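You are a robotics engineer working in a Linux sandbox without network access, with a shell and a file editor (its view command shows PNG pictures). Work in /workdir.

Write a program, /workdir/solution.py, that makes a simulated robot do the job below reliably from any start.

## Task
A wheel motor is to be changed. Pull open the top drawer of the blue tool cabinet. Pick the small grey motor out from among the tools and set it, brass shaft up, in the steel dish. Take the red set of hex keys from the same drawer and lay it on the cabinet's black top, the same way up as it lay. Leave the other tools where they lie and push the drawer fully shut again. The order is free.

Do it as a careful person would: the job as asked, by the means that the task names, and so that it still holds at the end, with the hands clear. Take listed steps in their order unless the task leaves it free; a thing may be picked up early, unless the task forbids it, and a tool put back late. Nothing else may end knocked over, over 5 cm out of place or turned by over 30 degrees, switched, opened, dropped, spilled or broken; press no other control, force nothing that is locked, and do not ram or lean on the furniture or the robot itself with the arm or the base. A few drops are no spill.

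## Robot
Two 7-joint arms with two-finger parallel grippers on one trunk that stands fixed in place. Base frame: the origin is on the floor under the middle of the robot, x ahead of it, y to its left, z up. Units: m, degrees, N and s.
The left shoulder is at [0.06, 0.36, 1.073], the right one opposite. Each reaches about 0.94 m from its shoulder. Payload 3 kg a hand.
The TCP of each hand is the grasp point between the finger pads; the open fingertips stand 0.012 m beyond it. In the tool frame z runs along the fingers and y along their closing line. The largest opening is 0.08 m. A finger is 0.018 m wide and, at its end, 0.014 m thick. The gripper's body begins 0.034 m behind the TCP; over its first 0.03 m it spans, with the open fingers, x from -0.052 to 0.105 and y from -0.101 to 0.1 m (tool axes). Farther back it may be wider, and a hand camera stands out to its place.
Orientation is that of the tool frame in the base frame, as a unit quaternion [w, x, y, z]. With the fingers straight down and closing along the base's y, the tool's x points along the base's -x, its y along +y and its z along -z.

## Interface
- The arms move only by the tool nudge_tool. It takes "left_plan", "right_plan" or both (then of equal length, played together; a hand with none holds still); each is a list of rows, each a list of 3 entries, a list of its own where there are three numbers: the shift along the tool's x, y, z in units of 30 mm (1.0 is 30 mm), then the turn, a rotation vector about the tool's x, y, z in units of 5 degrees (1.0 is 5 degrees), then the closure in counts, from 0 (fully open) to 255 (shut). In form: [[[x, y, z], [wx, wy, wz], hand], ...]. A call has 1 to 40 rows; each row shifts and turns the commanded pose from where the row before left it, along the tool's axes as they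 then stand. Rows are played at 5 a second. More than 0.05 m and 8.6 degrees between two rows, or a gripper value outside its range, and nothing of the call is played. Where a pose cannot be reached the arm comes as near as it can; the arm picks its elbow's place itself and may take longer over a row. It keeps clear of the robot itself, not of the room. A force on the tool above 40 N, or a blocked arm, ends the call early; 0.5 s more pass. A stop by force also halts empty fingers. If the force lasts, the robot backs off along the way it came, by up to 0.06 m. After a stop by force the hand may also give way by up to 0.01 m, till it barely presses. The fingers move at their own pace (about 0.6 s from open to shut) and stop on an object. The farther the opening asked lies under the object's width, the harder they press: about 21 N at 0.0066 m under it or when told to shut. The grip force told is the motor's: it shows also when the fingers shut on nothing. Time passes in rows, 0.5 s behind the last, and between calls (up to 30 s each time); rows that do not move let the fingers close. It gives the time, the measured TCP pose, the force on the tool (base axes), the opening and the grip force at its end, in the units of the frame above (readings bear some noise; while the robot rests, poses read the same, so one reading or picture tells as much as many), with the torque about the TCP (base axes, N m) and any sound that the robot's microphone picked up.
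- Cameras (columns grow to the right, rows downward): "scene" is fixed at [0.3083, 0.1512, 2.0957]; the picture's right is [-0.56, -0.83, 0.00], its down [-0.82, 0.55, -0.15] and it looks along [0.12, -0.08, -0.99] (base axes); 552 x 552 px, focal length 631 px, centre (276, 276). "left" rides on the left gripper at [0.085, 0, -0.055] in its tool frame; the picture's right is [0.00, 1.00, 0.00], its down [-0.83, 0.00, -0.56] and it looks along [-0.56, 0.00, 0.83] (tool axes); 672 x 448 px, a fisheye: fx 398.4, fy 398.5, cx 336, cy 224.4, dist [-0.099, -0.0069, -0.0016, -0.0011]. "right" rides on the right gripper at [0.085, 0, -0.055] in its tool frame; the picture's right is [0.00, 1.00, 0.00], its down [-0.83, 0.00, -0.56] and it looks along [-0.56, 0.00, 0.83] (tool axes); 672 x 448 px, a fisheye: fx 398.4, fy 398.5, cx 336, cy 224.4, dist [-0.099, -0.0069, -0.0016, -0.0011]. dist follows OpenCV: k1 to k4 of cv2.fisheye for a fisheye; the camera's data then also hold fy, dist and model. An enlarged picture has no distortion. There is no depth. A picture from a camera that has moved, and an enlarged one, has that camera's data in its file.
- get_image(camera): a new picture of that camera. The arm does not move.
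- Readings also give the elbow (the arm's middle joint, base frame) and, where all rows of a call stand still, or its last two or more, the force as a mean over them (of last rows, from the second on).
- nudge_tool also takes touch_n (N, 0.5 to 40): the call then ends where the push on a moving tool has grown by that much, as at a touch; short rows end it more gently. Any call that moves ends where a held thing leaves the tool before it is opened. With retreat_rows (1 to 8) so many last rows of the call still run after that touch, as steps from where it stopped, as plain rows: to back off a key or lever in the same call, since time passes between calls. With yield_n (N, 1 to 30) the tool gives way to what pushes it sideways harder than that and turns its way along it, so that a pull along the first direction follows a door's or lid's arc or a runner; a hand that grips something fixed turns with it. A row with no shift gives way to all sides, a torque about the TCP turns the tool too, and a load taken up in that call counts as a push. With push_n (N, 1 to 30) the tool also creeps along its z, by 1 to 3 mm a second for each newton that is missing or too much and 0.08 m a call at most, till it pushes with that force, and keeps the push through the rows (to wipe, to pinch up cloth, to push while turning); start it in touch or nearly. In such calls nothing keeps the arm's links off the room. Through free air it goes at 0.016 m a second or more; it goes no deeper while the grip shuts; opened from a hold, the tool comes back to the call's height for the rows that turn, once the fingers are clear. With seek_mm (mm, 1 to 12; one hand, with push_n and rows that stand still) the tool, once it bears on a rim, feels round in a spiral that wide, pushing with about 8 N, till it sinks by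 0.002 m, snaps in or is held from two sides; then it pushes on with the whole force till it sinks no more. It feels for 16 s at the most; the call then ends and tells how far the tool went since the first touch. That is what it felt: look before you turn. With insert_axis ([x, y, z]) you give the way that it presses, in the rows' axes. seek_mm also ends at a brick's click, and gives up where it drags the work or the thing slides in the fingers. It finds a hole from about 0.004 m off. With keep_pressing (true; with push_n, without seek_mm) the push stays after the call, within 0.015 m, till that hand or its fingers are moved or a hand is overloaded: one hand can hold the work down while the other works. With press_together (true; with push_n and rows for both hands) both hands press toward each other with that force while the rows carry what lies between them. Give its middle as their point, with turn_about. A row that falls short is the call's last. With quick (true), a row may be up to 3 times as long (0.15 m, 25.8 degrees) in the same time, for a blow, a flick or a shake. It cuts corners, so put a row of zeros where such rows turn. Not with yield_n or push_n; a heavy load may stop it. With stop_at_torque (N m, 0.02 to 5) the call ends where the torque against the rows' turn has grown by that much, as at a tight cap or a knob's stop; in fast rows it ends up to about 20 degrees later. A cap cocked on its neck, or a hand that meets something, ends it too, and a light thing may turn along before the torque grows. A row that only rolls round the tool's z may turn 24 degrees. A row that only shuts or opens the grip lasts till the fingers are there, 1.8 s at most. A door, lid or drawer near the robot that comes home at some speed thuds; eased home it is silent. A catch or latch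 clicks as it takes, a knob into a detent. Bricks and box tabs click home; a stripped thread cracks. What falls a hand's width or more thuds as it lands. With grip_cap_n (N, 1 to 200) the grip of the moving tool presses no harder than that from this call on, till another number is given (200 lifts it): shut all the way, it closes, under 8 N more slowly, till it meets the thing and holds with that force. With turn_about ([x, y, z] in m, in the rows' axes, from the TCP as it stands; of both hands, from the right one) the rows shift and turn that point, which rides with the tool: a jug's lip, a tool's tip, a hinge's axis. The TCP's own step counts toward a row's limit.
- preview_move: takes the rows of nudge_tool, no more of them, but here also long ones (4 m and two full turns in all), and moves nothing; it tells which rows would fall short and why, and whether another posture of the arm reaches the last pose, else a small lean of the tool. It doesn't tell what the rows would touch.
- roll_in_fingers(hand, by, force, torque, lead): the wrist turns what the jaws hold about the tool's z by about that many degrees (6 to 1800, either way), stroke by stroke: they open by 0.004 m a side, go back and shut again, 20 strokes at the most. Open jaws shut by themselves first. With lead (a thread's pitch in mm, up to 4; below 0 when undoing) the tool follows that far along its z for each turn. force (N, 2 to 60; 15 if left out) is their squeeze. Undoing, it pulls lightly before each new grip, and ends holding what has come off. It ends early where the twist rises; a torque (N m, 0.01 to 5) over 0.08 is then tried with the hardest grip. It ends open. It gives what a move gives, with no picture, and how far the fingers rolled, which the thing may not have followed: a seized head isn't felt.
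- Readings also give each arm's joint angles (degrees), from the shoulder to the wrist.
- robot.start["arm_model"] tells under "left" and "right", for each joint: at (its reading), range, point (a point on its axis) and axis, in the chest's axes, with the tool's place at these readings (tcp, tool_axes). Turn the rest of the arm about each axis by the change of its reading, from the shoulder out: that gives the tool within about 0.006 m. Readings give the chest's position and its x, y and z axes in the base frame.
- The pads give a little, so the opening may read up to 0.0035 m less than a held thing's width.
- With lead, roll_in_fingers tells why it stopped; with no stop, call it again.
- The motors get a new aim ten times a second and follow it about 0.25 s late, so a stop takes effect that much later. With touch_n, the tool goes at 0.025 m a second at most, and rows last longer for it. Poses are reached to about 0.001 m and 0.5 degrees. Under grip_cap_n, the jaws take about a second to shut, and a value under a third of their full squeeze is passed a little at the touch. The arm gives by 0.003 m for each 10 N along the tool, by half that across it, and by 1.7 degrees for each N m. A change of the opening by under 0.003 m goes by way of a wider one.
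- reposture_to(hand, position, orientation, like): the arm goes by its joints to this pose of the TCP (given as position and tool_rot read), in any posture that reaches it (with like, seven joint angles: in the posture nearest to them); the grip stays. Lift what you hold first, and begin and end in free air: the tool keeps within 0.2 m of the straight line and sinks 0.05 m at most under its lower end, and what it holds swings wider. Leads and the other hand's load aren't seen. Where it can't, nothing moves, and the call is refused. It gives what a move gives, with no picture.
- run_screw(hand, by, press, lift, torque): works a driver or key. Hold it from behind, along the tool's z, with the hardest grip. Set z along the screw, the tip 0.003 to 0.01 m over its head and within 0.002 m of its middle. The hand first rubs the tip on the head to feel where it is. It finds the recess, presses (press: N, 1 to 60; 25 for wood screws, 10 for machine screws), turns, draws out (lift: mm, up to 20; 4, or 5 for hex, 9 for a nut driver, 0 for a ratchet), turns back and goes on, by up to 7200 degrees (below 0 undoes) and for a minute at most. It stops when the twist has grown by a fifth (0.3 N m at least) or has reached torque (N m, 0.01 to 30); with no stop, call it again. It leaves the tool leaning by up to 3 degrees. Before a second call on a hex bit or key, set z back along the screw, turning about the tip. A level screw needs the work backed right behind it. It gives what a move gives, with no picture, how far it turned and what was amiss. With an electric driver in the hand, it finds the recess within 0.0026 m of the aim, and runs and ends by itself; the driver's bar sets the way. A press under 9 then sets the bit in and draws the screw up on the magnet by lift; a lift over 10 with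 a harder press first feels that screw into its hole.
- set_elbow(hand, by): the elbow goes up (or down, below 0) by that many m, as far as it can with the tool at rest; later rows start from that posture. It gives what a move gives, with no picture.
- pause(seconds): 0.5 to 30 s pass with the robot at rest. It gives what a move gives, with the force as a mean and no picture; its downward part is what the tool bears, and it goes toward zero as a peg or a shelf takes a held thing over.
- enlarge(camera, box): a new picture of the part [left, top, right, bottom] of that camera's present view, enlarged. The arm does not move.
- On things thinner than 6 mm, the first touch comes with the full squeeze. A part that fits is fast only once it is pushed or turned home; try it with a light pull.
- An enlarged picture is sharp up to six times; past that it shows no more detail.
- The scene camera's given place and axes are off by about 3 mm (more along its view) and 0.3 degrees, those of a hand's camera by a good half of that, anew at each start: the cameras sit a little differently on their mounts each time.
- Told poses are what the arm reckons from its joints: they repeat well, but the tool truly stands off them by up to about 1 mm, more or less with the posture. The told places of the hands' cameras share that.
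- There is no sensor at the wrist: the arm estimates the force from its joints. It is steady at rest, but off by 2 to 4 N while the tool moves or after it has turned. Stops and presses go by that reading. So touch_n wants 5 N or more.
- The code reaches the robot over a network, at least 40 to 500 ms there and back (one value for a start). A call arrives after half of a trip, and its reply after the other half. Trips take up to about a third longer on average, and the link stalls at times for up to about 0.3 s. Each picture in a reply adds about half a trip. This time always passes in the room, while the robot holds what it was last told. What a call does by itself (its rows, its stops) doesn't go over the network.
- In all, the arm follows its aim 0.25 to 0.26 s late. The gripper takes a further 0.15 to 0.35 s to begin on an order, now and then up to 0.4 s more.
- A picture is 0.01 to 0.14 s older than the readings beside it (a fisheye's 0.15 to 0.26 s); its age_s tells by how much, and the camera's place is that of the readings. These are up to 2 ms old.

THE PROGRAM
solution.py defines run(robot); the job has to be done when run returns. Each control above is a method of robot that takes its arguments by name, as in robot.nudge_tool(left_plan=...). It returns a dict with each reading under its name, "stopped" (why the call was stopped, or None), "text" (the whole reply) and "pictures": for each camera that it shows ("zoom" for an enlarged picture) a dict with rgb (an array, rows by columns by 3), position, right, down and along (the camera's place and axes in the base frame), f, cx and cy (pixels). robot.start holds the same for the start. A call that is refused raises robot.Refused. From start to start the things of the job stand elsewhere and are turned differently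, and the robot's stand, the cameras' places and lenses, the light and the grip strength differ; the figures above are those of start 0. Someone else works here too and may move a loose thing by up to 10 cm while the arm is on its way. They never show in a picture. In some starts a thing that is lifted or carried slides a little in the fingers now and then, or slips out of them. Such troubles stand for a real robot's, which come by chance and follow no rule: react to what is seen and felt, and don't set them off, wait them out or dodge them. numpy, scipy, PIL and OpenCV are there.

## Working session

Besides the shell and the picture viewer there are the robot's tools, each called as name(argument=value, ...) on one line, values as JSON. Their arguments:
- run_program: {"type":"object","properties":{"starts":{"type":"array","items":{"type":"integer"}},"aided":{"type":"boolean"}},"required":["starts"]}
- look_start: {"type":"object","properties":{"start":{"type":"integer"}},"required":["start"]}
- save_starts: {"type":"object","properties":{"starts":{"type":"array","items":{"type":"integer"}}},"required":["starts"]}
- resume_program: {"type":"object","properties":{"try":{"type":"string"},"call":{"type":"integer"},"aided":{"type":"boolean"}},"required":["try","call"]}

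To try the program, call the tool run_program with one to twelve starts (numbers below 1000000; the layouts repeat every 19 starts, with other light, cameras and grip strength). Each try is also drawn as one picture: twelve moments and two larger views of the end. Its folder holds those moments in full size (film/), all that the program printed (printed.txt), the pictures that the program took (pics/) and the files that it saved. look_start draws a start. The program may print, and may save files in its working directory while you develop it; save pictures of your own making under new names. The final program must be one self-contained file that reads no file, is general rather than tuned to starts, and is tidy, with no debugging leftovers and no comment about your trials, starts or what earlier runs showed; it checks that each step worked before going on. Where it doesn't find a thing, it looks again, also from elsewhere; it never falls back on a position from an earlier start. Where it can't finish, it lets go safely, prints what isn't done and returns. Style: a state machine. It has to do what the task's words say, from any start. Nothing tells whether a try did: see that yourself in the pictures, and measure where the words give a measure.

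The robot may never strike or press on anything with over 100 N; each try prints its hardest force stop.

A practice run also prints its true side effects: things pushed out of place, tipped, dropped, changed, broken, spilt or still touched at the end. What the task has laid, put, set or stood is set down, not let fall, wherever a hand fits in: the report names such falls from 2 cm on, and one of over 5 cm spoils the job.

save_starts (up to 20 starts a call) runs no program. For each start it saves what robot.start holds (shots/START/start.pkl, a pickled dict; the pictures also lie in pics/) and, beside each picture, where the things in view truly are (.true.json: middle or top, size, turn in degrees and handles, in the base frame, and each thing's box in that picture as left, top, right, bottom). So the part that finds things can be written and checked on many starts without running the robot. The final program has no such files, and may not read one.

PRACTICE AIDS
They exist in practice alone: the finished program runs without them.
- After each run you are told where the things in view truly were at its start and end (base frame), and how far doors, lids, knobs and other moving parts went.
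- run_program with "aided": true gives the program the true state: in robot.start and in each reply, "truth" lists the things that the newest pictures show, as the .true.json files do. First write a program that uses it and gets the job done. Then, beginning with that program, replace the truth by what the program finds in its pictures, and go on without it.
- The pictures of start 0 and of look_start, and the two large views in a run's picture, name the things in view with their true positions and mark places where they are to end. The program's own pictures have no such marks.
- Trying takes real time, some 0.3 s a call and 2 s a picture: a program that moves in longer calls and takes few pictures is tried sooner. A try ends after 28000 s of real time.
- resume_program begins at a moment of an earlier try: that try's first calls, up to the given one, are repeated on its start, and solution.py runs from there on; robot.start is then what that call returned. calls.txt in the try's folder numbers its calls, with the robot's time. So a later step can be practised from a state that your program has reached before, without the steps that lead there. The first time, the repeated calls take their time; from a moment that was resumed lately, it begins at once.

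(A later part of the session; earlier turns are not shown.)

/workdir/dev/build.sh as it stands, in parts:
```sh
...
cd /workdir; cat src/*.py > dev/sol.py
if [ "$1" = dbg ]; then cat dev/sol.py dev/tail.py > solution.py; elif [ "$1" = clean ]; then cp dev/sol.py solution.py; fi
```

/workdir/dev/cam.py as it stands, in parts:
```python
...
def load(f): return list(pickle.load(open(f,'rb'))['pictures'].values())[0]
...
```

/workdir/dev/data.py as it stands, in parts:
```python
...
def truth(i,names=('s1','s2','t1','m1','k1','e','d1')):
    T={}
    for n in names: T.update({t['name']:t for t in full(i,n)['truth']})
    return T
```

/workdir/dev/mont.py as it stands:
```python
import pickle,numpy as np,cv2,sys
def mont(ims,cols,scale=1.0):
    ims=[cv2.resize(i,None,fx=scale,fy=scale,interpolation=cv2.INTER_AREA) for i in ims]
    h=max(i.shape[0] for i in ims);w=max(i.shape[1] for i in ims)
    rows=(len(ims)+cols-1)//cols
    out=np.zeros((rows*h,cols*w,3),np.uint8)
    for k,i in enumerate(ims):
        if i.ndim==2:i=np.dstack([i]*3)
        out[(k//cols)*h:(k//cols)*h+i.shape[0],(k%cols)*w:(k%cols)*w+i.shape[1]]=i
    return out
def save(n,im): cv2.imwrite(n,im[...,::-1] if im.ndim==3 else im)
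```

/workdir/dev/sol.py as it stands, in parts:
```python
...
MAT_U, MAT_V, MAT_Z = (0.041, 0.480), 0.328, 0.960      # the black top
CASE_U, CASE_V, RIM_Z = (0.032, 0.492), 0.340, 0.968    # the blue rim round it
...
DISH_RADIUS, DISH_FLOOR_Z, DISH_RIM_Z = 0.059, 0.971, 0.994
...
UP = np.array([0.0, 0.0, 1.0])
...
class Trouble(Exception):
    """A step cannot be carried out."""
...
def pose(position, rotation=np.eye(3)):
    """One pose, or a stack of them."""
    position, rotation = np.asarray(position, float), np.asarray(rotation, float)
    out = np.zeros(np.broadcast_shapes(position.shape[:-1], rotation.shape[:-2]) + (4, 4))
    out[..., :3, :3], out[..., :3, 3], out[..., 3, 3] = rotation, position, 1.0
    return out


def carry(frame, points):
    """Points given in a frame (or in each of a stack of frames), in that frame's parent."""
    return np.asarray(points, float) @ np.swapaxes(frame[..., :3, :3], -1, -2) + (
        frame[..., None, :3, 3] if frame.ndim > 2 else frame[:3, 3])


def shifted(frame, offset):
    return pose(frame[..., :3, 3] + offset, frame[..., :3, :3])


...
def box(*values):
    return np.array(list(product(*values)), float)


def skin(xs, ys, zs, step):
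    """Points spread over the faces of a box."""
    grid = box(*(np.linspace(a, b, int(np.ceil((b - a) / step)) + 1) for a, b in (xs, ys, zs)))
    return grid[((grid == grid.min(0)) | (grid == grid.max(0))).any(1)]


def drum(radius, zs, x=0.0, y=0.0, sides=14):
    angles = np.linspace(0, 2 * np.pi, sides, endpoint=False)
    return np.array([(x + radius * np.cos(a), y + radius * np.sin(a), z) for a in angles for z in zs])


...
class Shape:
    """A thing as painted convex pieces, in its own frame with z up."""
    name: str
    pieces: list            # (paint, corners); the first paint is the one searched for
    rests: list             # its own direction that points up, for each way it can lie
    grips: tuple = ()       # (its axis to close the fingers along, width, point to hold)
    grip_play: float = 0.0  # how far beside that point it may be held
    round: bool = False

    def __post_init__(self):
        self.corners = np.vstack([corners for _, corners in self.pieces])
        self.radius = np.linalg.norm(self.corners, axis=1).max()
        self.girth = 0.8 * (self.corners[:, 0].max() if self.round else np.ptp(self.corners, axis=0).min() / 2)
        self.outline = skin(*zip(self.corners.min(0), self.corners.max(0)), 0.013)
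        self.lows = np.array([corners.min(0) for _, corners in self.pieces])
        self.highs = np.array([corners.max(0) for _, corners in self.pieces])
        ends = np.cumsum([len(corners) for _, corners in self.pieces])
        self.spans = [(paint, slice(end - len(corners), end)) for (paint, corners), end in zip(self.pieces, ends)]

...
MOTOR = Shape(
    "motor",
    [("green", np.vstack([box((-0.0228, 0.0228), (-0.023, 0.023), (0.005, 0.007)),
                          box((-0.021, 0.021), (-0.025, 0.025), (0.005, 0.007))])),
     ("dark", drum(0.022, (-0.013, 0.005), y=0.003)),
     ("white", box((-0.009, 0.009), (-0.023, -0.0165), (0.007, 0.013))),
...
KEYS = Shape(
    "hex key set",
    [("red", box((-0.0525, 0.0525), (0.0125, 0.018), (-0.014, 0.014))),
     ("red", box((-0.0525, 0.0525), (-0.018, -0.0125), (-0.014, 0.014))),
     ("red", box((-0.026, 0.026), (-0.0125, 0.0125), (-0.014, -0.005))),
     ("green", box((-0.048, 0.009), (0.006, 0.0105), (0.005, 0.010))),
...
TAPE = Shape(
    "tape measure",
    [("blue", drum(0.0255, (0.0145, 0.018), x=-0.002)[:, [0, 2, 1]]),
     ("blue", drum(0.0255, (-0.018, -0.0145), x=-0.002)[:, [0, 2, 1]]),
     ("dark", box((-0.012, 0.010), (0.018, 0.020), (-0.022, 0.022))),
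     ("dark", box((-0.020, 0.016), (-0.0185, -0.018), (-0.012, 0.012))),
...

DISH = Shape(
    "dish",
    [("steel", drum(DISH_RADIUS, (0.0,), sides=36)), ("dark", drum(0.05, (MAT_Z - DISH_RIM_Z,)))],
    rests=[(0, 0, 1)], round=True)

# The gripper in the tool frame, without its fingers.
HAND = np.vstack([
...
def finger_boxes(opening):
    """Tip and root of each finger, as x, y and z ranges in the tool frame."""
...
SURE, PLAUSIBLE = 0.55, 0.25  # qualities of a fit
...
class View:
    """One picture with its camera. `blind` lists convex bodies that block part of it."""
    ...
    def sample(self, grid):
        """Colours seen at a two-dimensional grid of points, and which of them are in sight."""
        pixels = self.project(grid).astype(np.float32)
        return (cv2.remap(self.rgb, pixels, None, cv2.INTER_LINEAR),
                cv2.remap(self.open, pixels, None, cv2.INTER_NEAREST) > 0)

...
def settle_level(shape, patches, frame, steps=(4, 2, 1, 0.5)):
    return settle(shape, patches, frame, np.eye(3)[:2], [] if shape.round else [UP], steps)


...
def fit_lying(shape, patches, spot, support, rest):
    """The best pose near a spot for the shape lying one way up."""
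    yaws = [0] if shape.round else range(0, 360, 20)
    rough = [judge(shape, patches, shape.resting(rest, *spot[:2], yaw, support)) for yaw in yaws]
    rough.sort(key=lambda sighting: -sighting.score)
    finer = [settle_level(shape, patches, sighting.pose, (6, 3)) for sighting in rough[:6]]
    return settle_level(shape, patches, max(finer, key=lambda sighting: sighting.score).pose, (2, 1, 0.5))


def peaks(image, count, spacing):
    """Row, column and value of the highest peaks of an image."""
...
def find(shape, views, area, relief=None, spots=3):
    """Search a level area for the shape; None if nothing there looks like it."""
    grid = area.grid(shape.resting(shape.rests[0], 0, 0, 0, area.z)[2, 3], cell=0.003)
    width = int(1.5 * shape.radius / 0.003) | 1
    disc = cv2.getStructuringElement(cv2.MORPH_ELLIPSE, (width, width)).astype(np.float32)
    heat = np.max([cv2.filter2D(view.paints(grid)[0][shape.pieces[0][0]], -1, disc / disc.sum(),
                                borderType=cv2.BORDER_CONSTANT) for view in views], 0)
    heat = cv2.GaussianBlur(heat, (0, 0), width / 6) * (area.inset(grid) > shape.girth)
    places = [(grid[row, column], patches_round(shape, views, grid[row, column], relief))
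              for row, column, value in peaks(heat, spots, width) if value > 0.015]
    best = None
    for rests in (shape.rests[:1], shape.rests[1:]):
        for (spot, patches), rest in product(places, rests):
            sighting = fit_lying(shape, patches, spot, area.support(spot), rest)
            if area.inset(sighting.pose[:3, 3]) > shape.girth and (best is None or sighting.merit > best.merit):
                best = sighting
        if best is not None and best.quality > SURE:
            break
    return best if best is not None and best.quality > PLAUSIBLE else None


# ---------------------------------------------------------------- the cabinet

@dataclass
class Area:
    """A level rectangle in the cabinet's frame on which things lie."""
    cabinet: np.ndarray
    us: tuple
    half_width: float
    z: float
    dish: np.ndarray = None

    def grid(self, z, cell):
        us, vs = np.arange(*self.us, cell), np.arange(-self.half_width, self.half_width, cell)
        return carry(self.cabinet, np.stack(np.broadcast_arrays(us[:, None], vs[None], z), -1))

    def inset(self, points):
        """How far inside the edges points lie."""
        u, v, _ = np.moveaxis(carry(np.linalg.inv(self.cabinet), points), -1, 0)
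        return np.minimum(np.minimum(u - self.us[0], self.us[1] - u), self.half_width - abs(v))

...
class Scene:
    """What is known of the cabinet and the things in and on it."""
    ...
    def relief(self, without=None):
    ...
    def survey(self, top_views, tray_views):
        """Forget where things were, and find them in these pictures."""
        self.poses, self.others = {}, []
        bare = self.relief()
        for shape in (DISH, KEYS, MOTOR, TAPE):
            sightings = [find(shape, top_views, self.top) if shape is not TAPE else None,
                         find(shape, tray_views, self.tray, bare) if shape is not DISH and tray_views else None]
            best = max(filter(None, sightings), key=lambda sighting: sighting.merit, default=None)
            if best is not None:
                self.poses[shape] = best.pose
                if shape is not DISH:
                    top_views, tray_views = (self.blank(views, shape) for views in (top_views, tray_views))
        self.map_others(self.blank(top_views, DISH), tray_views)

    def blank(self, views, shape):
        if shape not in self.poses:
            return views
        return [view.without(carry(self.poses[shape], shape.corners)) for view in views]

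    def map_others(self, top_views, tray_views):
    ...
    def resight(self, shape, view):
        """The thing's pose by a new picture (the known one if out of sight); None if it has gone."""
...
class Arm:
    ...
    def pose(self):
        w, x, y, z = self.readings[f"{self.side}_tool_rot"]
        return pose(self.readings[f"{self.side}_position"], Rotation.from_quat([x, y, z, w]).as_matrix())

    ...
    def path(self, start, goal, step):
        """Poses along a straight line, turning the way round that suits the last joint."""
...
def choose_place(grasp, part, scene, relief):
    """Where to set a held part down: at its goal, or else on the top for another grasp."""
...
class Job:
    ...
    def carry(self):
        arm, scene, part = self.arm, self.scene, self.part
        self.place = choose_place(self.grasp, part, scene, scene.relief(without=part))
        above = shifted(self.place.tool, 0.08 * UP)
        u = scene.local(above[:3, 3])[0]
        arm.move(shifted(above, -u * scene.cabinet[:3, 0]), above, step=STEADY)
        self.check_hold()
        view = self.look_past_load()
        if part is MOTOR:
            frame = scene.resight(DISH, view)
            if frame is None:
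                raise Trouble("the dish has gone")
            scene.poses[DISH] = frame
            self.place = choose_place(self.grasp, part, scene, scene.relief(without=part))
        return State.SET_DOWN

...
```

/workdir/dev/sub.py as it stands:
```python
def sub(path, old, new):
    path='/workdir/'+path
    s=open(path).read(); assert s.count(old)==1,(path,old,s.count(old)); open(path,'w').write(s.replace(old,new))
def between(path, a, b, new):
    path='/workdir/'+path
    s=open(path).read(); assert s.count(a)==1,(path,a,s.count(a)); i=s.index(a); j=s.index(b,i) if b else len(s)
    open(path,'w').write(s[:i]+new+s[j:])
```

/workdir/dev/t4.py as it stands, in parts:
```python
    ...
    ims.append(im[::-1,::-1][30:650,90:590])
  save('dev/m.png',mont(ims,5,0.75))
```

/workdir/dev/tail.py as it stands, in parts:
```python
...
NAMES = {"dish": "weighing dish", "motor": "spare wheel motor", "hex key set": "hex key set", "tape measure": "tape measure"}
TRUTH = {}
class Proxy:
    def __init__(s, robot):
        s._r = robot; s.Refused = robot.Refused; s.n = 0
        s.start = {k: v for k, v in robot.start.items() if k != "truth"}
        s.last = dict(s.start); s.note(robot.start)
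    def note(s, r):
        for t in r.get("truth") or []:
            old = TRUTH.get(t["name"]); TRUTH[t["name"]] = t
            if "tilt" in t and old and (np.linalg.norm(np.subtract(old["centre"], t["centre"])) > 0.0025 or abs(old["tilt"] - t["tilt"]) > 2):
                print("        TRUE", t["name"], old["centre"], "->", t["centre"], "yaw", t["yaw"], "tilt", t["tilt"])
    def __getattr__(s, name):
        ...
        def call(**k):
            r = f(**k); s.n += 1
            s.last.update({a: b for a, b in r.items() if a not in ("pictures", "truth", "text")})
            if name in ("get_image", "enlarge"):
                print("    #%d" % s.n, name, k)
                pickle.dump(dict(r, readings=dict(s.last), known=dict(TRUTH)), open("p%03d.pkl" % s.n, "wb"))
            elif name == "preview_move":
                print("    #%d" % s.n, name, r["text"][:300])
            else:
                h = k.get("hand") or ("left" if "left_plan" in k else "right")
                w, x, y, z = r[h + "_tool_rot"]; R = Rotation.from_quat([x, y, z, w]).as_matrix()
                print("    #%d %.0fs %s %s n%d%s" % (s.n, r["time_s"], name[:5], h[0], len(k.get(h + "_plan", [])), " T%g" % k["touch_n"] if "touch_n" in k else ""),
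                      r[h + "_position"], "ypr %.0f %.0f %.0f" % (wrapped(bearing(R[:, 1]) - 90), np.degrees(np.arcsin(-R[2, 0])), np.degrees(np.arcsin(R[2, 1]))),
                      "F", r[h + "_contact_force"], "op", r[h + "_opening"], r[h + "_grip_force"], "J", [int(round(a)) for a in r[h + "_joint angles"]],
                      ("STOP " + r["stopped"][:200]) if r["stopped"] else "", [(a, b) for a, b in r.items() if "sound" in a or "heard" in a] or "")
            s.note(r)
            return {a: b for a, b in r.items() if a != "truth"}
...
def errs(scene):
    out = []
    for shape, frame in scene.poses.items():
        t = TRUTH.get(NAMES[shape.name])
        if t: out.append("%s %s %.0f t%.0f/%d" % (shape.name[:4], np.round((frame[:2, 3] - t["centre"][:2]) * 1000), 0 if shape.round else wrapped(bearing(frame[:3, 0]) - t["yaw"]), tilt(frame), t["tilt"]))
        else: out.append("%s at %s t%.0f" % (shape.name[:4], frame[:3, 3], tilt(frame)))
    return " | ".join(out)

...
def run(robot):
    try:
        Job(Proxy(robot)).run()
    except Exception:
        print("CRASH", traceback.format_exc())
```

```bash
cd /workdir && sed -n '24,200p' runs/012_start0/printed.txt | grep -v pause | cut -c1-210
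```

```text
    #17 42s nudge r n18 [0.4506, 0.1373, 1.2008] ypr -0 -21 -0 F [-4.7, 1.6, 11.0] op 0.0802 0.0 J [33, 27, 20, 62, 8, 105, 54]  
    #19 get_image {'camera': 'right'}
    #20 46s nudge r n5 [0.4471, -0.0421, 1.1989] ypr -0 -20 -0 F [-4.9, 1.2, 10.1] op 0.0802 0.0 J [20, 0, 14, 98, 11, 98, 35]  
    #22 get_image {'camera': 'right'}
    #23 50s nudge r n5 [0.5683, 0.0366, 1.2511] ypr -0 15 0 F [-4.5, -0.7, 8.7] op 0.0802 0.0 J [26, 9, 17, 85, -13, 76, 44]  
    #25 get_image {'camera': 'right'}
  seen: dish [-1. -3.] 0 t0/0 | hex  [ 0. -1.] 1 t0/0 | moto [ 1. -1.] -1 t0/0 | tape [-0. -1.] -1 t0/1 cpu 1.7
  cabinet err [-0.  -3.1] yaw -0.23 travel 0.3610 0.361
== choose
  grasp: motor left cost 1.0 [0.363 0.028 0.877] w 0.0455 op 0.060 hold [ 0.001 -0.     0.012]
== inspect
    #26 58s nudge r n19 [0.2806, -0.6616, 1.2741] ypr -55 0 -0 F [-3.6, -0.9, 13.8] op 0.0802 0.1 J [-5, -40, -32, 119, -20, 96, 22]  
    #27 63s nudge l n20 [0.4172, 0.0277, 1.0312] ypr -0 -22 0 F [-2.3, -1.0, 2.4] op 0.0802 0.1 J [12, 2, 27, 120, 13, 76, 33]  
    #29 get_image {'camera': 'left'}
  seen: dish [-1. -3.] 0 t0/0 | hex  [ 0. -1.] 1 t0/0 | moto [ 1. -2.] -1 t0/0 | tape [-0. -1.] -1 t0/1 cpu 0.7
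  grasp: motor left cost 1.6 [0.363 0.027 0.877] w 0.0455 op 0.060 hold [ 0.001 -0.     0.012]
== take
    #30 66s nudge l n5 [0.3633, 0.0268, 0.9368] ypr 6 -10 0 F [-2.1, 1.3, 0.8] op 0.0802 0.1 J [14, -2, 31, 141, 12, 47, 43]  
    #32 get_image {'camera': 'left'}
    #33 69s nudge l n1 [0.3634, 0.0269, 0.9369] ypr 6 -10 0 F [-2.0, 0.8, 0.3] op 0.0612 0.0 J [14, -2, 31, 141, 12, 47, 43]  
    #34 73s nudge l n15 T6 [0.3639, 0.0269, 0.8775] ypr 5 -10 -0 F [0.5, -0.3, 2.0] op 0.0612 0.0 J [15, 7, 30, 142, 6, 38, 45]  
    #35 75s nudge l n1 [0.3637, 0.0269, 0.8776] ypr 5 -10 -0 F [0.2, -0.7, 1.2] op 0.0456 21.3 J [15, 7, 30, 142, 7, 38, 45]  
        TRUE spare wheel motor [0.359, 0.029, 0.865] -> [0.359, 0.026, 0.865] yaw -85.0 tilt 0
== lift
    #36 77s nudge l n7 [0.3642, 0.0267, 0.9076] ypr 5 -10 -0 F [-0.9, -1.1, -0.7] op 0.0456 20.9 J [15, 3, 31, 142, 10, 43, 43]  
        TRUE spare wheel motor [0.359, 0.026, 0.865] -> [0.36, 0.026, 0.895] yaw -85.0 tilt 1
    #37 79s nudge l n8 [0.3648, 0.027, 1.05] ypr 5 -10 -0 F [0.9, -2.4, 0.5] op 0.0456 21.1 J [15, -13, 29, 133, 15, 66, 40]  
        TRUE spare wheel motor [0.36, 0.026, 0.895] -> [0.36, 0.026, 1.037] yaw -85.0 tilt 1
== carry
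    #38 85s nudge l n23 [0.7576, 0.2072, 1.0742] ypr 45 -10 -0 F [0.7, -1.4, 0.9] op 0.0456 20.9 J [2, 37, 12, 65, 2, 85, 57]  
        TRUE spare wheel motor [0.36, 0.026, 1.037] -> [0.754, 0.204, 1.062] yaw -46.0 tilt 1
    #40 get_image {'camera': 'left'}
  seen: dish [6. 5.] 0 t0/0 | hex  [ 0. -1.] 1 t0/0 | moto [-394. -177.] -39 t0/0 | tape [-0. -1.] -1 t0/1 cpu 0.1
  place: [0.763 0.212 0.996] cost 0.1
== set_down
    #41 90s nudge l n15 [0.7633, 0.2125, 1.0407] ypr -44 -10 0 F [-1.1, 0.3, 1.5] op 0.0456 21.5 J [0, 42, 22, 61, -20, 88, -24]  
        TRUE spare wheel motor [0.754, 0.204, 1.061] -> [0.76, 0.216, 1.028] yaw -135.0 tilt 1
    #43 get_image {'camera': 'left'}
    #44 96s nudge l n23 T6 [0.7633, 0.2124, 0.9965] ypr -45 -10 0 F [0.6, 0.3, 1.5] op 0.0456 21.1 J [-1, 43, 22, 66, -20, 82, -24] STOP stopped in row 20 (left hand): the force on the tool changed by as much a
        TRUE spare wheel motor [0.76, 0.216, 1.028] -> [0.76, 0.216, 0.984] yaw -135.0 tilt 1
== release
    #45 98s nudge l n1 [0.7633, 0.2124, 0.9965] ypr -45 -10 0 F [0.4, 0.4, 1.1] op 0.0578 0.1 J [-1, 43, 22, 66, -20, 82, -24]  
    #46 100s nudge l n10 [0.7631, 0.2126, 1.0464] ypr -45 -10 0 F [0.6, -0.4, -0.6] op 0.0578 0.1 J [0, 42, 22, 60, -19, 89, -25]  
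    #47 102s nudge l n5 [0.7629, 0.2136, 1.1406] ypr -45 -10 0 F [0.9, -1.3, -1.9] op 0.0578 0.0 J [7, 50, 20, 31, -20, 108, -29]  
    #48 104s nudge l n5 [0.5979, 0.2156, 1.141] ypr -45 -10 0 F [0.0, -0.2, -0.3] op 0.0578 0.1 J [-10, 6, 28, 101, -7, 84, -26]  
== survey
    #49 106s nudge l n6 [0.4464, 0.0589, 1.2007] ypr -0 -20 0 F [0.9, -1.4, -1.9] op 0.0798 0.1 J [-2, -2, 34, 100, 12, 99, 32]  
    #51 get_image {'camera': 'left'}
    #52 110s nudge l n5 [0.448, 0.2372, 1.1993] ypr -0 -20 -0 F [-0.5, -1.2, -1.1] op 0.0798 0.0 J [-9, -16, 21, 113, 9, 102, 10]  
    #54 get_image {'camera': 'left'}
    #55 114s nudge l n5 [0.5681, 0.158, 1.2508] ypr -0 15 -0 F [0.4, 0.1, -1.6] op 0.0798 0.2 J [-10, -13, 30, 109, 2, 68, 19]  
    #57 get_image {'camera': 'left'}
  seen: dish [ 216. -333.] 0 t0/0 | hex  [-1. -6.] -0 t0/0 | moto [12. -0.] -2 t0/0 | tape [-0. -4.] -1 t0/1 cpu 0.6
  cabinet err [-0.  -3.1] yaw -0.23 travel 0.3610 0.361
== choose
  grasp: hex key set left cost 4.0 [ 0.38  -0.1    0.874] w 0.036 op 0.055 hold [0.015 0.001 0.018]
== inspect
    #58 123s nudge l n13 [0.3976, -0.1327, 1.0327] ypr -60 -22 0 F [0.0, -1.6, 0.2] op 0.0798 0.1 J [21, 32, 45, 87, -20, 93, 9]  
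    #60 get_image {'camera': 'left'}
  seen: dish [ 216. -333.] 0 t0/0 | hex  [-3. -1.] 0 t0/0 | moto [12. -0.] -2 t0/0 | tape [-0. -4.] -1 t0/1 cpu 1.3
  grasp: hex key set left cost 3.9 [ 0.378 -0.096  0.874] w 0.036 op 0.055 hold [0.015 0.001 0.018]
== take
    #61 128s nudge l n5 [0.378, -0.0959, 0.9339] ypr -54 -30 -4 F [0.6, 1.9, -1.4] op 0.0798 0.1 J [19, 36, 42, 97, -16, 86, 12]  
    #63 get_image {'camera': 'left'}
    #64 130s nudge l n1 [0.378, -0.0958, 0.9342] ypr -54 -30 -4 F [0.8, 1.9, -1.4] op 0.0547 0.0 J [19, 36, 42, 97, -16, 86, 12]  
    #65 135s nudge l n16 T6 [0.3793, -0.0973, 0.8749] ypr -53 -30 -4 F [0.2, -2.1, 0.1] op 0.0547 0.0 J [20, 42, 41, 98, -19, 81, 14]  
    #66 136s nudge l n1 [0.3792, -0.0975, 0.8752] ypr -54 -30 -4 F [-0.2, -3.1, 1.3] op 0.0365 21.0 J [20, 42, 41, 98, -19, 81, 14]  
        TRUE hex key set [0.368, -0.077, 0.866] -> [0.365, -0.078, 0.866] yaw 125.0 tilt 1
== lift
    #67 139s nudge l n7 [0.3795, -0.0988, 0.9058] ypr -53 -30 -4 F [0.8, -2.4, -2.4] op 0.0361 21.0 J [19, 39, 42, 97, -18, 84, 13]  
        TRUE hex key set [0.365, -0.078, 0.866] -> [0.365, -0.08, 0.897] yaw 126.0 tilt 3
    #68 141s nudge l n8 [0.3804, -0.101, 1.051] ypr -53 -30 -4 F [-0.7, -3.1, -1.4] op 0.0361 21.4 J [18, 30, 45, 87, -12, 100, 11]  
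        TRUE hex key set [0.365, -0.08, 0.897] -> [0.366, -0.082, 1.042] yaw 126.0 tilt 3
== carry
    #69 146s nudge l n21 [0.7326, 0.0017, 1.0621] ypr -135 -30 -0 F [-1.6, -0.5, -1.7] op 0.0361 21.2 J [11, 45, 40, 65, -58, 82, -82]  
        TRUE hex key set [0.366, -0.082, 1.042] -> [0.75, 0.019, 1.053] yaw 45.0 tilt 1
        TRUE solder reel [0.95, -0.1, 0.972] -> [1.0, -0.17, 0.972] yaw 180.0 tilt 0
        TRUE solder reel [1.0, -0.17, 0.972] -> [0.95, -0.1, 0.972] yaw 180.0 tilt 0
        TRUE solder reel [0.95, -0.1, 0.972] -> [1.0, -0.17, 0.972] yaw 180.0 tilt 0
    #71 get_image {'camera': 'left'}
        TRUE solder reel [1.0, -0.17, 0.972] -> [0.95, -0.1, 0.972] yaw 180.0 tilt 0
        TRUE solder reel [0.95, -0.1, 0.972] -> [1.0, -0.17, 0.972] yaw 180.0 tilt 0
  seen: dish [ 216. -333.] 0 t0/0 | hex  [-385.  -97.] 71 t0/1 | moto [12. -0.] -2 t0/0 | tape [-0. -4.] -1 t0/1 cpu 0.1
  place: [0.733 0.003 0.982] cost 0.2
== set_down
    #72 148s nudge l n2 [0.7327, 0.003, 1.0276] ypr -135 -30 0 F [-1.4, -1.1, -1.2] op 0.0361 21.0 J [10, 46, 40, 70, -59, 78, -80]  
        TRUE hex key set [0.75, 0.019, 1.053] -> [0.75, 0.02, 1.018] yaw 45.0 tilt 2
        TRUE solder reel [1.0, -0.17, 0.972] -> [0.95, -0.1, 0.972] yaw 180.0 tilt 0
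        TRUE solder reel [0.95, -0.1, 0.972] -> [1.0, -0.17, 0.972] yaw 180.0 tilt 0
        TRUE solder reel [1.0, -0.17, 0.972] -> [0.95, -0.1, 0.972] yaw 180.0 tilt 0
        TRUE solder reel [0.95, -0.1, 0.972] -> [1.0, -0.17, 0.972] yaw 180.0 tilt 0
    #74 get_image {'camera': 'left'}
        TRUE solder reel [1.0, -0.17, 0.972] -> [0.95, -0.1, 0.972] yaw 180.0 tilt 0
        TRUE solder reel [0.95, -0.1, 0.972] -> [1.0, -0.17, 0.972] yaw 180.0 tilt 0
    #75 155s nudge l n23 T6 [0.7341, 0.0035, 0.9832] ypr -135 -30 -0 F [1.5, 2.5, 0.7] op 0.0357 20.9 J [9, 48, 40, 72, -62, 75, -77] STOP stopped in row 20 (left hand): the force on the tool changed by as much
        TRUE hex key set [0.75, 0.02, 1.018] -> [0.751, 0.02, 0.974] yaw 45.0 tilt 0
        TRUE solder reel [1.0, -0.17, 0.972] -> [0.95, -0.1, 0.972] yaw 180.0 tilt 0
        TRUE solder reel [0.95, -0.1, 0.972] -> [1.0, -0.17, 0.972] yaw 180.0 tilt 0
== release
    #76 156s nudge l n1 [0.7342, 0.0037, 0.9832] ypr -135 -29 0 F [1.1, 2.3, 0.9] op 0.0479 0.1 J [8, 48, 40, 72, -61, 75, -77]  
        TRUE solder reel [1.0, -0.17, 0.972] -> [0.95, -0.1, 0.972] yaw 180.0 tilt 0
        TRUE solder reel [0.95, -0.1, 0.972] -> [1.0, -0.17, 0.972] yaw 180.0 tilt 0
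    #77 159s nudge l n11 [0.7342, 0.004, 1.0333] ypr -135 -29 0 F [-0.1, 0.7, -1.5] op 0.0479 0.2 J [9, 46, 41, 69, -58, 78, -80]  
        TRUE solder reel [1.0, -0.17, 0.972] -> [0.95, -0.1, 0.972] yaw 180.0 tilt 0
        TRUE solder reel [0.95, -0.1, 0.972] -> [1.0, -0.17, 0.972] yaw 180.0 tilt 0
    #78 161s nudge l n6 [0.7342, 0.0057, 1.1401] ypr -135 -28 0 F [0.5, 1.5, -0.4] op 0.0479 0.0 J [13, 44, 41, 56, -55, 89, -89]  
        TRUE solder reel [1.0, -0.17, 0.972] -> [0.95, -0.1, 0.972] yaw 180.0 tilt 0
        TRUE solder reel [0.95, -0.1, 0.972] -> [1.0, -0.17, 0.972] yaw 180.0 tilt 0
    #79 163s nudge l n4 [0.5978, 0.0081, 1.1395] ypr -135 -28 1 F [1.4, 1.3, -0.6] op 0.0479 0.1 J [-3, 19, 51, 94, -44, 78, -78]  
        TRUE solder reel [1.0, -0.17, 0.972] -> [0.95, -0.1, 0.972] yaw 180.0 tilt 0
== survey
    #80 167s nudge l n17 [0.4484, 0.0595, 1.1996] ypr -0 -20 -0 F [2.5, -0.7, 0.0] op 0.0798 0.1 J [-6, -2, 38, 100, 12, 99, 32]  
    #82 get_image {'camera': 'left'}
    #83 170s nudge l n5 [0.4472, 0.2375, 1.1996] ypr -0 -20 -0 F [1.1, -0.9, 0.6] op 0.0798 0.0 J [-12, -16, 24, 113, 10, 102, 9]  
    #85 get_image {'camera': 'left'}
    #86 174s nudge l n5 [0.5696, 0.1587, 1.2495] ypr 0 15 -0 F [1.2, -0.6, -0.8] op 0.0798 0.0 J [-11, -13, 30, 109, 2, 68, 20]  
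    #88 get_image {'camera': 'left'}
  seen: dish [ 210. -334.] 0 t0/0 | hex  [ 1. -6.] -1 t0/0 | moto [12. -1.] -2 t0/0 | tape [-0. -5.] -1 t0/1 cpu 2.6
  cabinet err [-0.  -3.1] yaw -0.23 travel 0.3610 0.361
== choose
== shut_drawer
    #89 185s nudge l n15 [0.2809, 0.6593, 1.2748] ypr 55 -0 -0 F [2.7, -2.7, 1.3] op 0.0798 0.1 J [-37, -33, -11, 120, -6, 93, 8]  
    #90 188s nudge r n1 [0.2816, -0.6611, 1.2738] ypr -55 0 -0 F [-2.6, -0.7, 13.2] op 0.0 16.9 J [-4, -40, -32, 119, -20, 97, 23]  
    #91 193s nudge r n21 [0.2015, 0.1183, 1.1197] ypr 91 -0 -85 F [0.8, 1.3, 1.3] op 0.0 16.6 J [6, -37, 83, 135, -58, 62, 32]  
    #92 196s nudge r n11 [0.2011, 0.1175, 0.9159] ypr 91 -0 -85 F [1.3, 0.1, 0.1] op 0.0 16.4 J [47, 39, 54, 130, -98, 115, 65]  
    #93 205s nudge r n40 T22 [0.3969, 0.1179, 0.9165] ypr 91 -0 -85 F [-3.6, -0.4, 3.5] op 0.0 16.3 J [31, 35, 43, 128, -117, 96, 58]  
        TRUE cross screwdriver [0.342, 0.25, 0.867] -> [0.517, 0.25, 0.867] yaw -90.0 tilt 0
        TRUE flat screwdriver [0.402, 0.25, 0.867] -> [0.577, 0.25, 0.867] yaw -90.0 tilt 0
        TRUE tape measure [0.462, 0.0, 0.886] -> [0.637, 0.0, 0.886] yaw 180.0 tilt 1
        TRUE pliers [0.494, 0.249, 0.86] -> [0.67, 0.249, 0.86] yaw -90.0 tilt 1
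        TRUE torch [0.552, -0.05, 0.874] -> [0.727, -0.05, 0.874] yaw -90.0 tilt 0
    #94 214s nudge r n40 T22 [0.5827, 0.1176, 0.9153] ypr 91 -0 -85 F [-0.6, 1.0, -0.2] op 0.0 16.8 J [23, 42, 34, 111, -132, 80, 51] STOP stopped in row 40 (right hand): the force on the tool changed by as muc
        TRUE cross screwdriver [0.517, 0.25, 0.867] -> [0.703, 0.25, 0.867] yaw -90.0 tilt 0
        TRUE flat screwdriver [0.577, 0.25, 0.867] -> [0.763, 0.25, 0.867] yaw -90.0 tilt 0
        TRUE tape measure [0.637, 0.0, 0.886] -> [0.824, 0.0, 0.886] yaw -180.0 tilt 1
        TRUE pliers [0.67, 0.249, 0.86] -> [0.856, 0.249, 0.86] yaw -90.0 tilt 1
        TRUE torch [0.727, -0.05, 0.874] -> [0.914, -0.05, 0.874] yaw -90.0 tilt 0
    #95 216s nudge r n7 [0.5536, 0.1183, 0.9167] ypr 91 -0 -85 F [0.5, -0.2, -0.3] op 0.0 16.6 J [24, 40, 35, 114, -129, 82, 53]  
    #96 218s nudge r n6 [0.5539, 0.1177, 1.1398] ypr 92 -0 -85 F [-0.5, -0.1, -0.2] op 0.0 16.4 J [15, 14, 43, 115, -113, 66, 36]  
  cabinet err [-0.  -3.1] yaw -0.23 travel -0.0001 -0.0
== check
    #97 222s nudge r n16 [0.5193, 0.0372, 1.2494] ypr -1 5 0 F [-4.2, 0.0, 7.8] op 0.0794 0.1 J [-3, 10, 51, 84, -11, 86, 48]  
    #99 get_image {'camera': 'right'}
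-9.62892801358306e-05 0.001499999999999641 [False, np.True_]
  seen: hex  [ 1. -2.] -2 t0/0 | moto [11.  4.] -3 t0/0 cpu 0.3
== finish
    #100 228s nudge r n19 [0.2816, -0.6617, 1.2756] ypr -55 -0 0 F [-5.0, -1.4, 11.7] op 0.0794 0.1 J [-34, -33, -14, 119, -7, 93, 9]  
```

```bash
cd /workdir && python - <<'EOF'
import sys;sys.path.insert(0,'dev')
from sub import *
from mont import *
from cam import load
sub('dev/tail.py','TRUTH = {}\n','''TRUTH = {}
import builtins
def print(*a):
    with open("log.txt", "a") as f: builtins.print(*a, file=f)
''')
sub('dev/tail.py','if "tilt" in t and old and','if t["name"] in ("weighing dish", "spare wheel motor", "hex key set") and old and')
sub('dev/tail.py','''                print("        TRUE", t["name"], old["centre"], "->", t["centre"], "yaw", t["yaw"], "tilt", t["tilt"])''','''                rel = ""
                for h in ("left", "right"):
                    w, x, y, z = s.last[h + "_tool_rot"]; R = Rotation.from_quat([x, y, z, w]).as_matrix()
                    d = (np.array(t["centre"]) - s.last[h + "_position"]) @ R
                    if np.linalg.norm(d) < 0.05: rel = "in hand %s" % np.round(d * 1000)
                print("        TRUE", t["name"][:7], t["centre"], "yaw", t["yaw"], "tilt", t["tilt"], rel or "FROM %s" % old["centre"])''')
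sub('dev/tail.py','''            elif name == "preview_move":''','''            elif name == "pause": pass
            elif name == "preview_move":''')
sub('dev/tail.py','print("CRASH", traceback.format_exc())','print("CRASH", traceback.format_exc()); builtins.print("CRASH")')
save('dev/m.png',mont([load('runs/012_start0/p%03d.pkl'%n)['rgb'] for n in (25,32,40,43,57,63,71,88,99)],3,0.8))
EOF
```

```text
(no output)
```

View /workdir/dev/m.png

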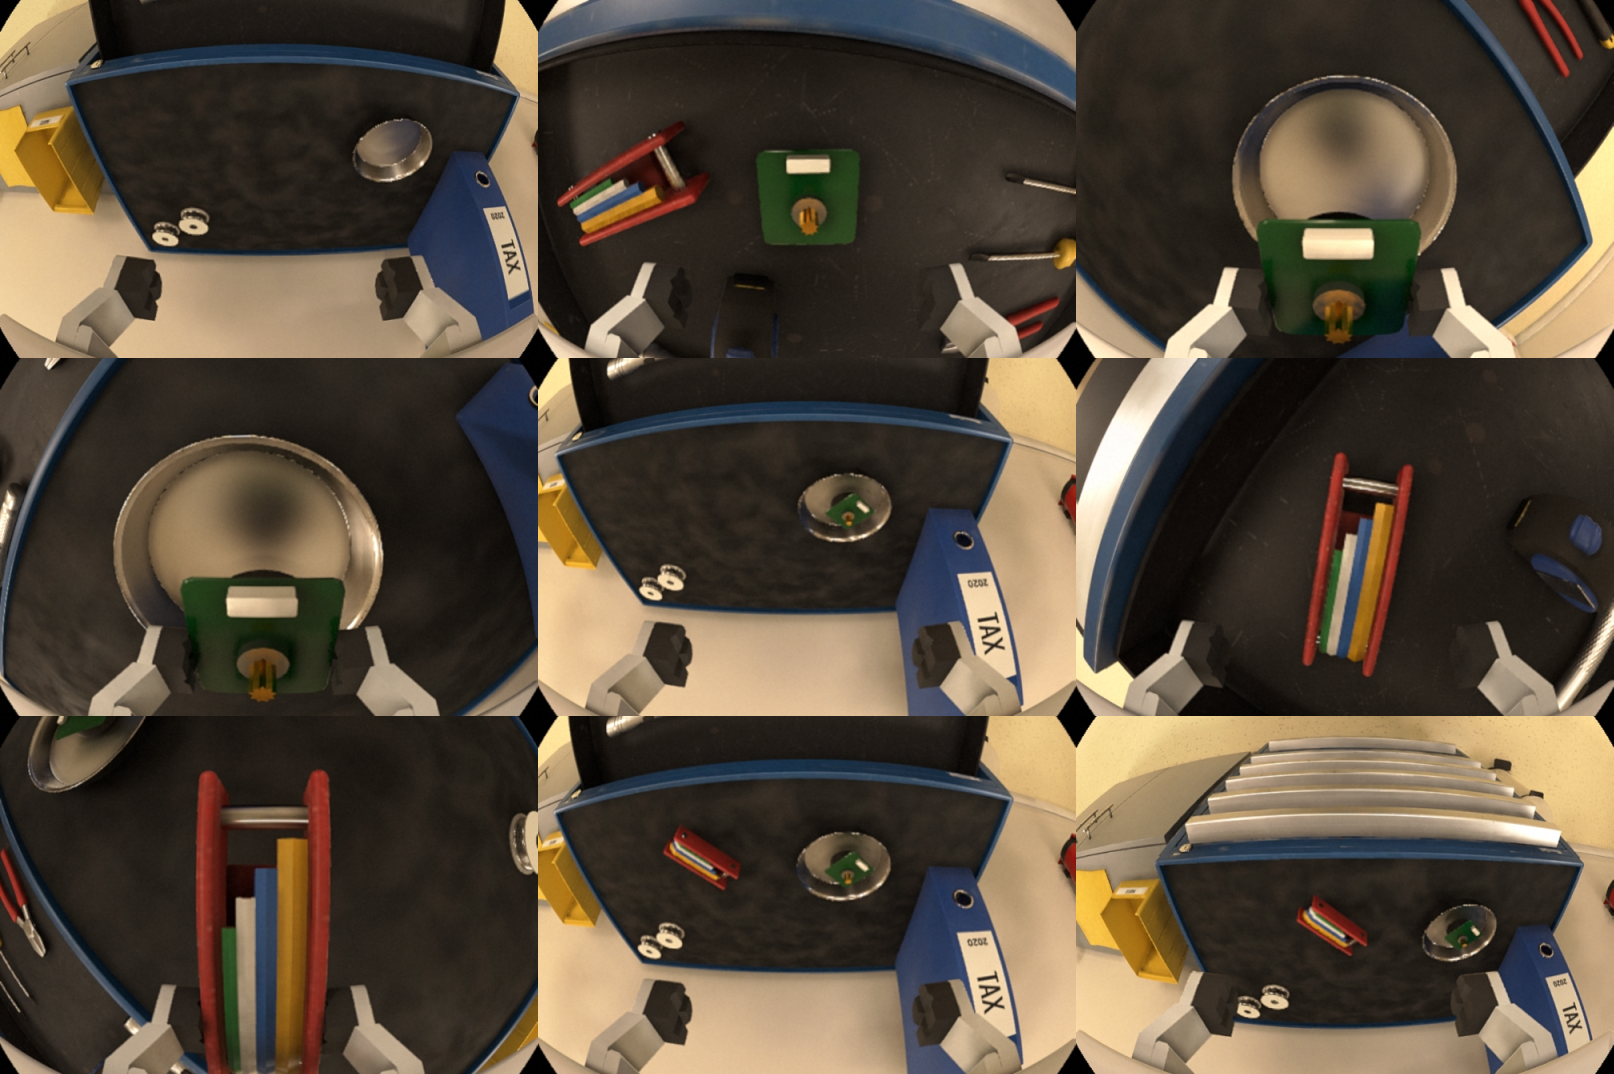

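```bash
cd /workdir && python - <<'EOF'
import sys;sys.path.insert(0,'dev')
from sub import *
sub('src/b_shapes.py','    round: bool = False\n','')
sub('src/b_shapes.py','''        self.girth = 0.8 * (self.corners[:, 0].max() if self.round else np.ptp(self.corners, axis=0).min() / 2)
        self.outline = skin(*zip(self.corners.min(0), self.corners.max(0)), 0.013)
''','')
between('src/b_shapes.py','DISH = Shape(','# The gripper in','''DISH = Shape("dish", [("steel", drum(DISH_RADIUS, (MAT_Z - DISH_RIM_Z, 0.0), sides=24))], rests=[(0, 0, 1)])

''')
sub('src/c_vision.py','[] if shape.round else [UP]','[UP]')
sub('src/c_vision.py','''    yaws = [0] if shape.round else range(0, 360, 20)
''','')
sub('src/c_vision.py','for yaw in yaws]','for yaw in range(0, 360, 20)]')
sub('src/c_vision.py','(area.inset(grid) > shape.girth)','(area.inset(grid) > 0.01)')
sub('src/c_vision.py','> shape.girth and','> 0.008 and')
sub('src/c_vision.py','''    return best if best is not None and best.quality > PLAUSIBLE else None
''','''    return best if best is not None and best.quality > PLAUSIBLE else None


def find_dish(views, area):
    """The dish's pose, or None. It mirrors its surroundings, so only its rim is looked for."""
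    cell, sides = 0.001, 48
    grid = area.grid(DISH_RIM_Z, cell)
    contrast = in_sight = 0
    for view in views:
        rgb, seen = view.sample(grid)
        light = np.where(seen, np.log(rgb[..., :2].mean(-1) + 8), np.nan)
        for outward in drum(1 / cell, (0,), sides=sides)[:, :2]:
            rim, beyond = (np.roll(light, -np.round(outward * radius).astype(int), (0, 1))
                           for radius in (DISH_RADIUS - 0.001, DISH_RADIUS + 0.003))
            contrast += np.nan_to_num(np.tanh(2.5 * (rim - beyond)))
            in_sight += np.isfinite(rim - beyond)
    row, column, quality = next(peaks(cv2.GaussianBlur(contrast / np.maximum(in_sight, sides / 2), (0, 0), 0.8), 1, 1))
    find_dish.q = quality
    return pose(grid[row, column]) if quality > 0.4 else None
''')
between('src/e_scene.py','        for shape in (DISH, KEYS, MOTOR, TAPE):','    def blank','''        self.sight_dish(top_views)
        for shape in (KEYS, MOTOR, TAPE):
            sightings = [find(shape, top_views, self.top) if shape is not TAPE else None,
                         find(shape, tray_views, self.tray, bare) if tray_views else None]
            best = max(filter(None, sightings), key=lambda sighting: sighting.merit, default=None)
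            if best is not None:
                self.poses[shape] = best.pose
                top_views, tray_views = (self.blank(views, shape) for views in (top_views, tray_views))
        self.map_others(self.blank(top_views, DISH), tray_views)

    def sight_dish(self, views):
        """Note where the dish is, if these pictures show it."""
        frame = find_dish(views, Area(self.cabinet, (0.0, CASE_U[1] + 0.03), CASE_V + 0.03, MAT_Z))
        if frame is not None:
            self.poses[DISH] = frame
        return frame is not None

''')
sub('src/h_job.py','''            frame = scene.resight(DISH, view)
            if frame is None:
                raise Trouble("the dish has gone")
            scene.poses[DISH] = frame
            self.place = choose_place(self.grasp, part, scene, scene.relief(without=part))
''','''            before = scene.poses[DISH][:3, 3]
            if not scene.sight_dish([view]):
                raise Trouble("the dish has gone")
            self.place.tool = shifted(self.place.tool, scene.poses[DISH][:3, 3] - before)
''')
sub('dev/tail.py','0 if shape.round else','0 if shape is DISH else')
EOF
dev/build.sh dbg; cat > dev/pv.py <<'EOF'
import sys,pickle,glob;sys.path.insert(0,'/workdir/dev')
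import sol;from sol import *
from mont import *
np.set_printoptions(precision=3,suppress=True,linewidth=200)
class P:
    def __init__(s,f):
        s.f=f;r=pickle.load(open(f,'rb'));(s.h,s.pic),=r['pictures'].items();s.T=dict(r['known']);s.T.update({t['name']:t for t in r.get('truth',[])});s.now={t['name'] for t in r.get('truth',[])};s.r=r['readings']
        if s.h in('left','right'):
            w,x,y,z=s.r[s.h+'_tool_rot'];s.tool=pose(s.r[s.h+'_position'],Rotation.from_quat([x,y,z,w]).as_matrix());s.op=s.r[s.h+'_opening'];s.holding=s.r[s.h+'_grip_force']>5 and s.op>0.02
        if 'top tool cabinet drawer' in s.T:
            d=s.T['top tool cabinet drawer'];s.scene=Scene(pose([d['handles'][0][0]+d['now'],d['handles'][0][1],0]));s.scene.travel=d['now']
    def view(s,*held):
        if s.h not in('left','right'):return View(s.pic)
        return View(s.pic,[carry(s.tool,b) for b in [box(*r) for r in finger_boxes(s.op)]+list(held)])
def get(run,n): return P(glob.glob('/workdir/runs/%s/p%03d.pkl'%(run,n))[0])
if __name__=='__main__':
    ims=[]
    for a in sys.argv[1:]:
        run,ns=a.split(':')
        for n in ns.split(','): ims.append(get(run,int(n)).pic['rgb'])
    save('/workdir/dev/m.png',mont(ims,min(3,len(ims)),0.7 if len(ims)>2 else 1))
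EOF
cat > dev/t5.py <<'EOF'
from pv import *;from data import *;from t3 import view
for i in range(19):
    T=truth(i);c=T['tool cabinet top']['top'];sc=Scene(pose([c[0]-0.262,c[1],0]));o=[]
    for n in ('s1','t1','e','m1'):
        sc.poses={};ok=sc.sight_dish([view(i,n)]);o.append('%s %.2f %s'%(n,find_dish.q,np.round((sc.poses[DISH][:2,3]-T['weighing dish']['centre'][:2])*1000) if ok else None))
    print(i,*o)
for f in sorted(glob.glob('runs/012_start0/p*.pkl')):
    p=P(f);ok=p.scene.sight_dish([p.view()]);print(f[-7:-4],'%.2f'%find_dish.q,np.round((p.scene.poses[DISH][:2,3]-p.T['weighing dish']['centre'][:2])*1000) if ok else None,end='; ')
EOF
python dev/t5.py
```

```text
0 s1 0.94 [-2. -3.] t1 0.96 [-1. -4.] e 0.94 [-4. -7.] m1 0.00 None
1 s1 0.97 [-1. -2.] t1 0.97 [-0. -3.] e 0.93 [-7. -1.] m1 0.00 None
2 s1 0.97 [-4.  1.] t1 0.98 [-2.  0.] e 0.95 [-5. -1.] m1 0.00 None
3 s1 0.93 [-3. -2.] t1 0.96 [-3. -2.] e 0.97 [-0.  1.] m1 0.00 None
4 s1 0.92 [-4. -1.] t1 0.96 [-3. -1.] e 0.89 [1. 7.] m1 0.00 None
5 s1 0.94 [-2.  0.] t1 0.89 [-1.  0.] e 0.91 [4. 3.] m1 0.00 None
6 s1 0.91 [-2. -1.] t1 0.94 [-1.  0.] e 0.89 [-7.  0.] m1 0.00 None
7 s1 0.97 [-2. -1.] t1 0.97 [ 0. -1.] e 0.94 [-1.  3.] m1 0.00 None
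8 s1 0.95 [-3.  0.] t1 0.95 [-2. -1.] e 0.88 [-7.  0.] m1 0.00 None
9 s1 0.94 [-2. -2.] t1 0.97 [-1. -2.] e 0.94 [-1. -7.] m1 0.00 None
10 s1 0.95 [-2. -1.] t1 0.98 [-3. -1.] e 0.91 [12.  0.] m1 0.00 None
11 s1 0.88 [-2. -1.] t1 0.95 [-5. -2.] e 0.94 [-2.  0.] m1 0.00 None
12 s1 0.93 [-2.  0.] t1 0.95 [-3.  0.] e 0.95 [2. 0.] m1 0.00 None
13 s1 0.98 [-1.  0.] t1 0.98 [ 0. -2.] e 0.94 [-3. -1.] m1 0.00 None
14 s1 0.95 [-2.  0.] t1 0.98 [-3. -1.] e 0.96 [ 3. -5.] m1 0.00 None
15 s1 0.96 [-3. -1.] t1 0.96 [-2. -2.] e 0.92 [-1.  1.] m1 0.00 None
16 s1 0.94 [-10.   0.] t1 0.91 [-6. -2.] e 0.92 [-7.  6.] m1 0.00 None
17 s1 0.91 [-1. -1.] t1 0.95 [-2. -1.] e 0.91 [-7. -1.] m1 0.00 None
18 s1 0.92 [-2. -3.] t1 0.07 None e 0.93 [ 2. -2.] m1 0.00 None
004 0.95 [-1. -4.]; 019 0.40 [-4. -2.]; 022 0.34 None; 025 0.95 [-1. -4.]; 029 0.00 None; 032 0.00 None; 040 0.58 [ 2. -2.]; 043 0.65 [-2. -2.]; 051 0.38 None; 054 0.33 None; 057 0.84 [-1. -3.]; 060 0.04 None; 063 0.00 None; 071 0.74 [-4.  3.]; 074 0.45 [-3.  3.]; 082 0.36 None; 085 0.32 None; 088 0.85 [ 0. -4.]; 099 0.93 [-1. -4.]; 
```

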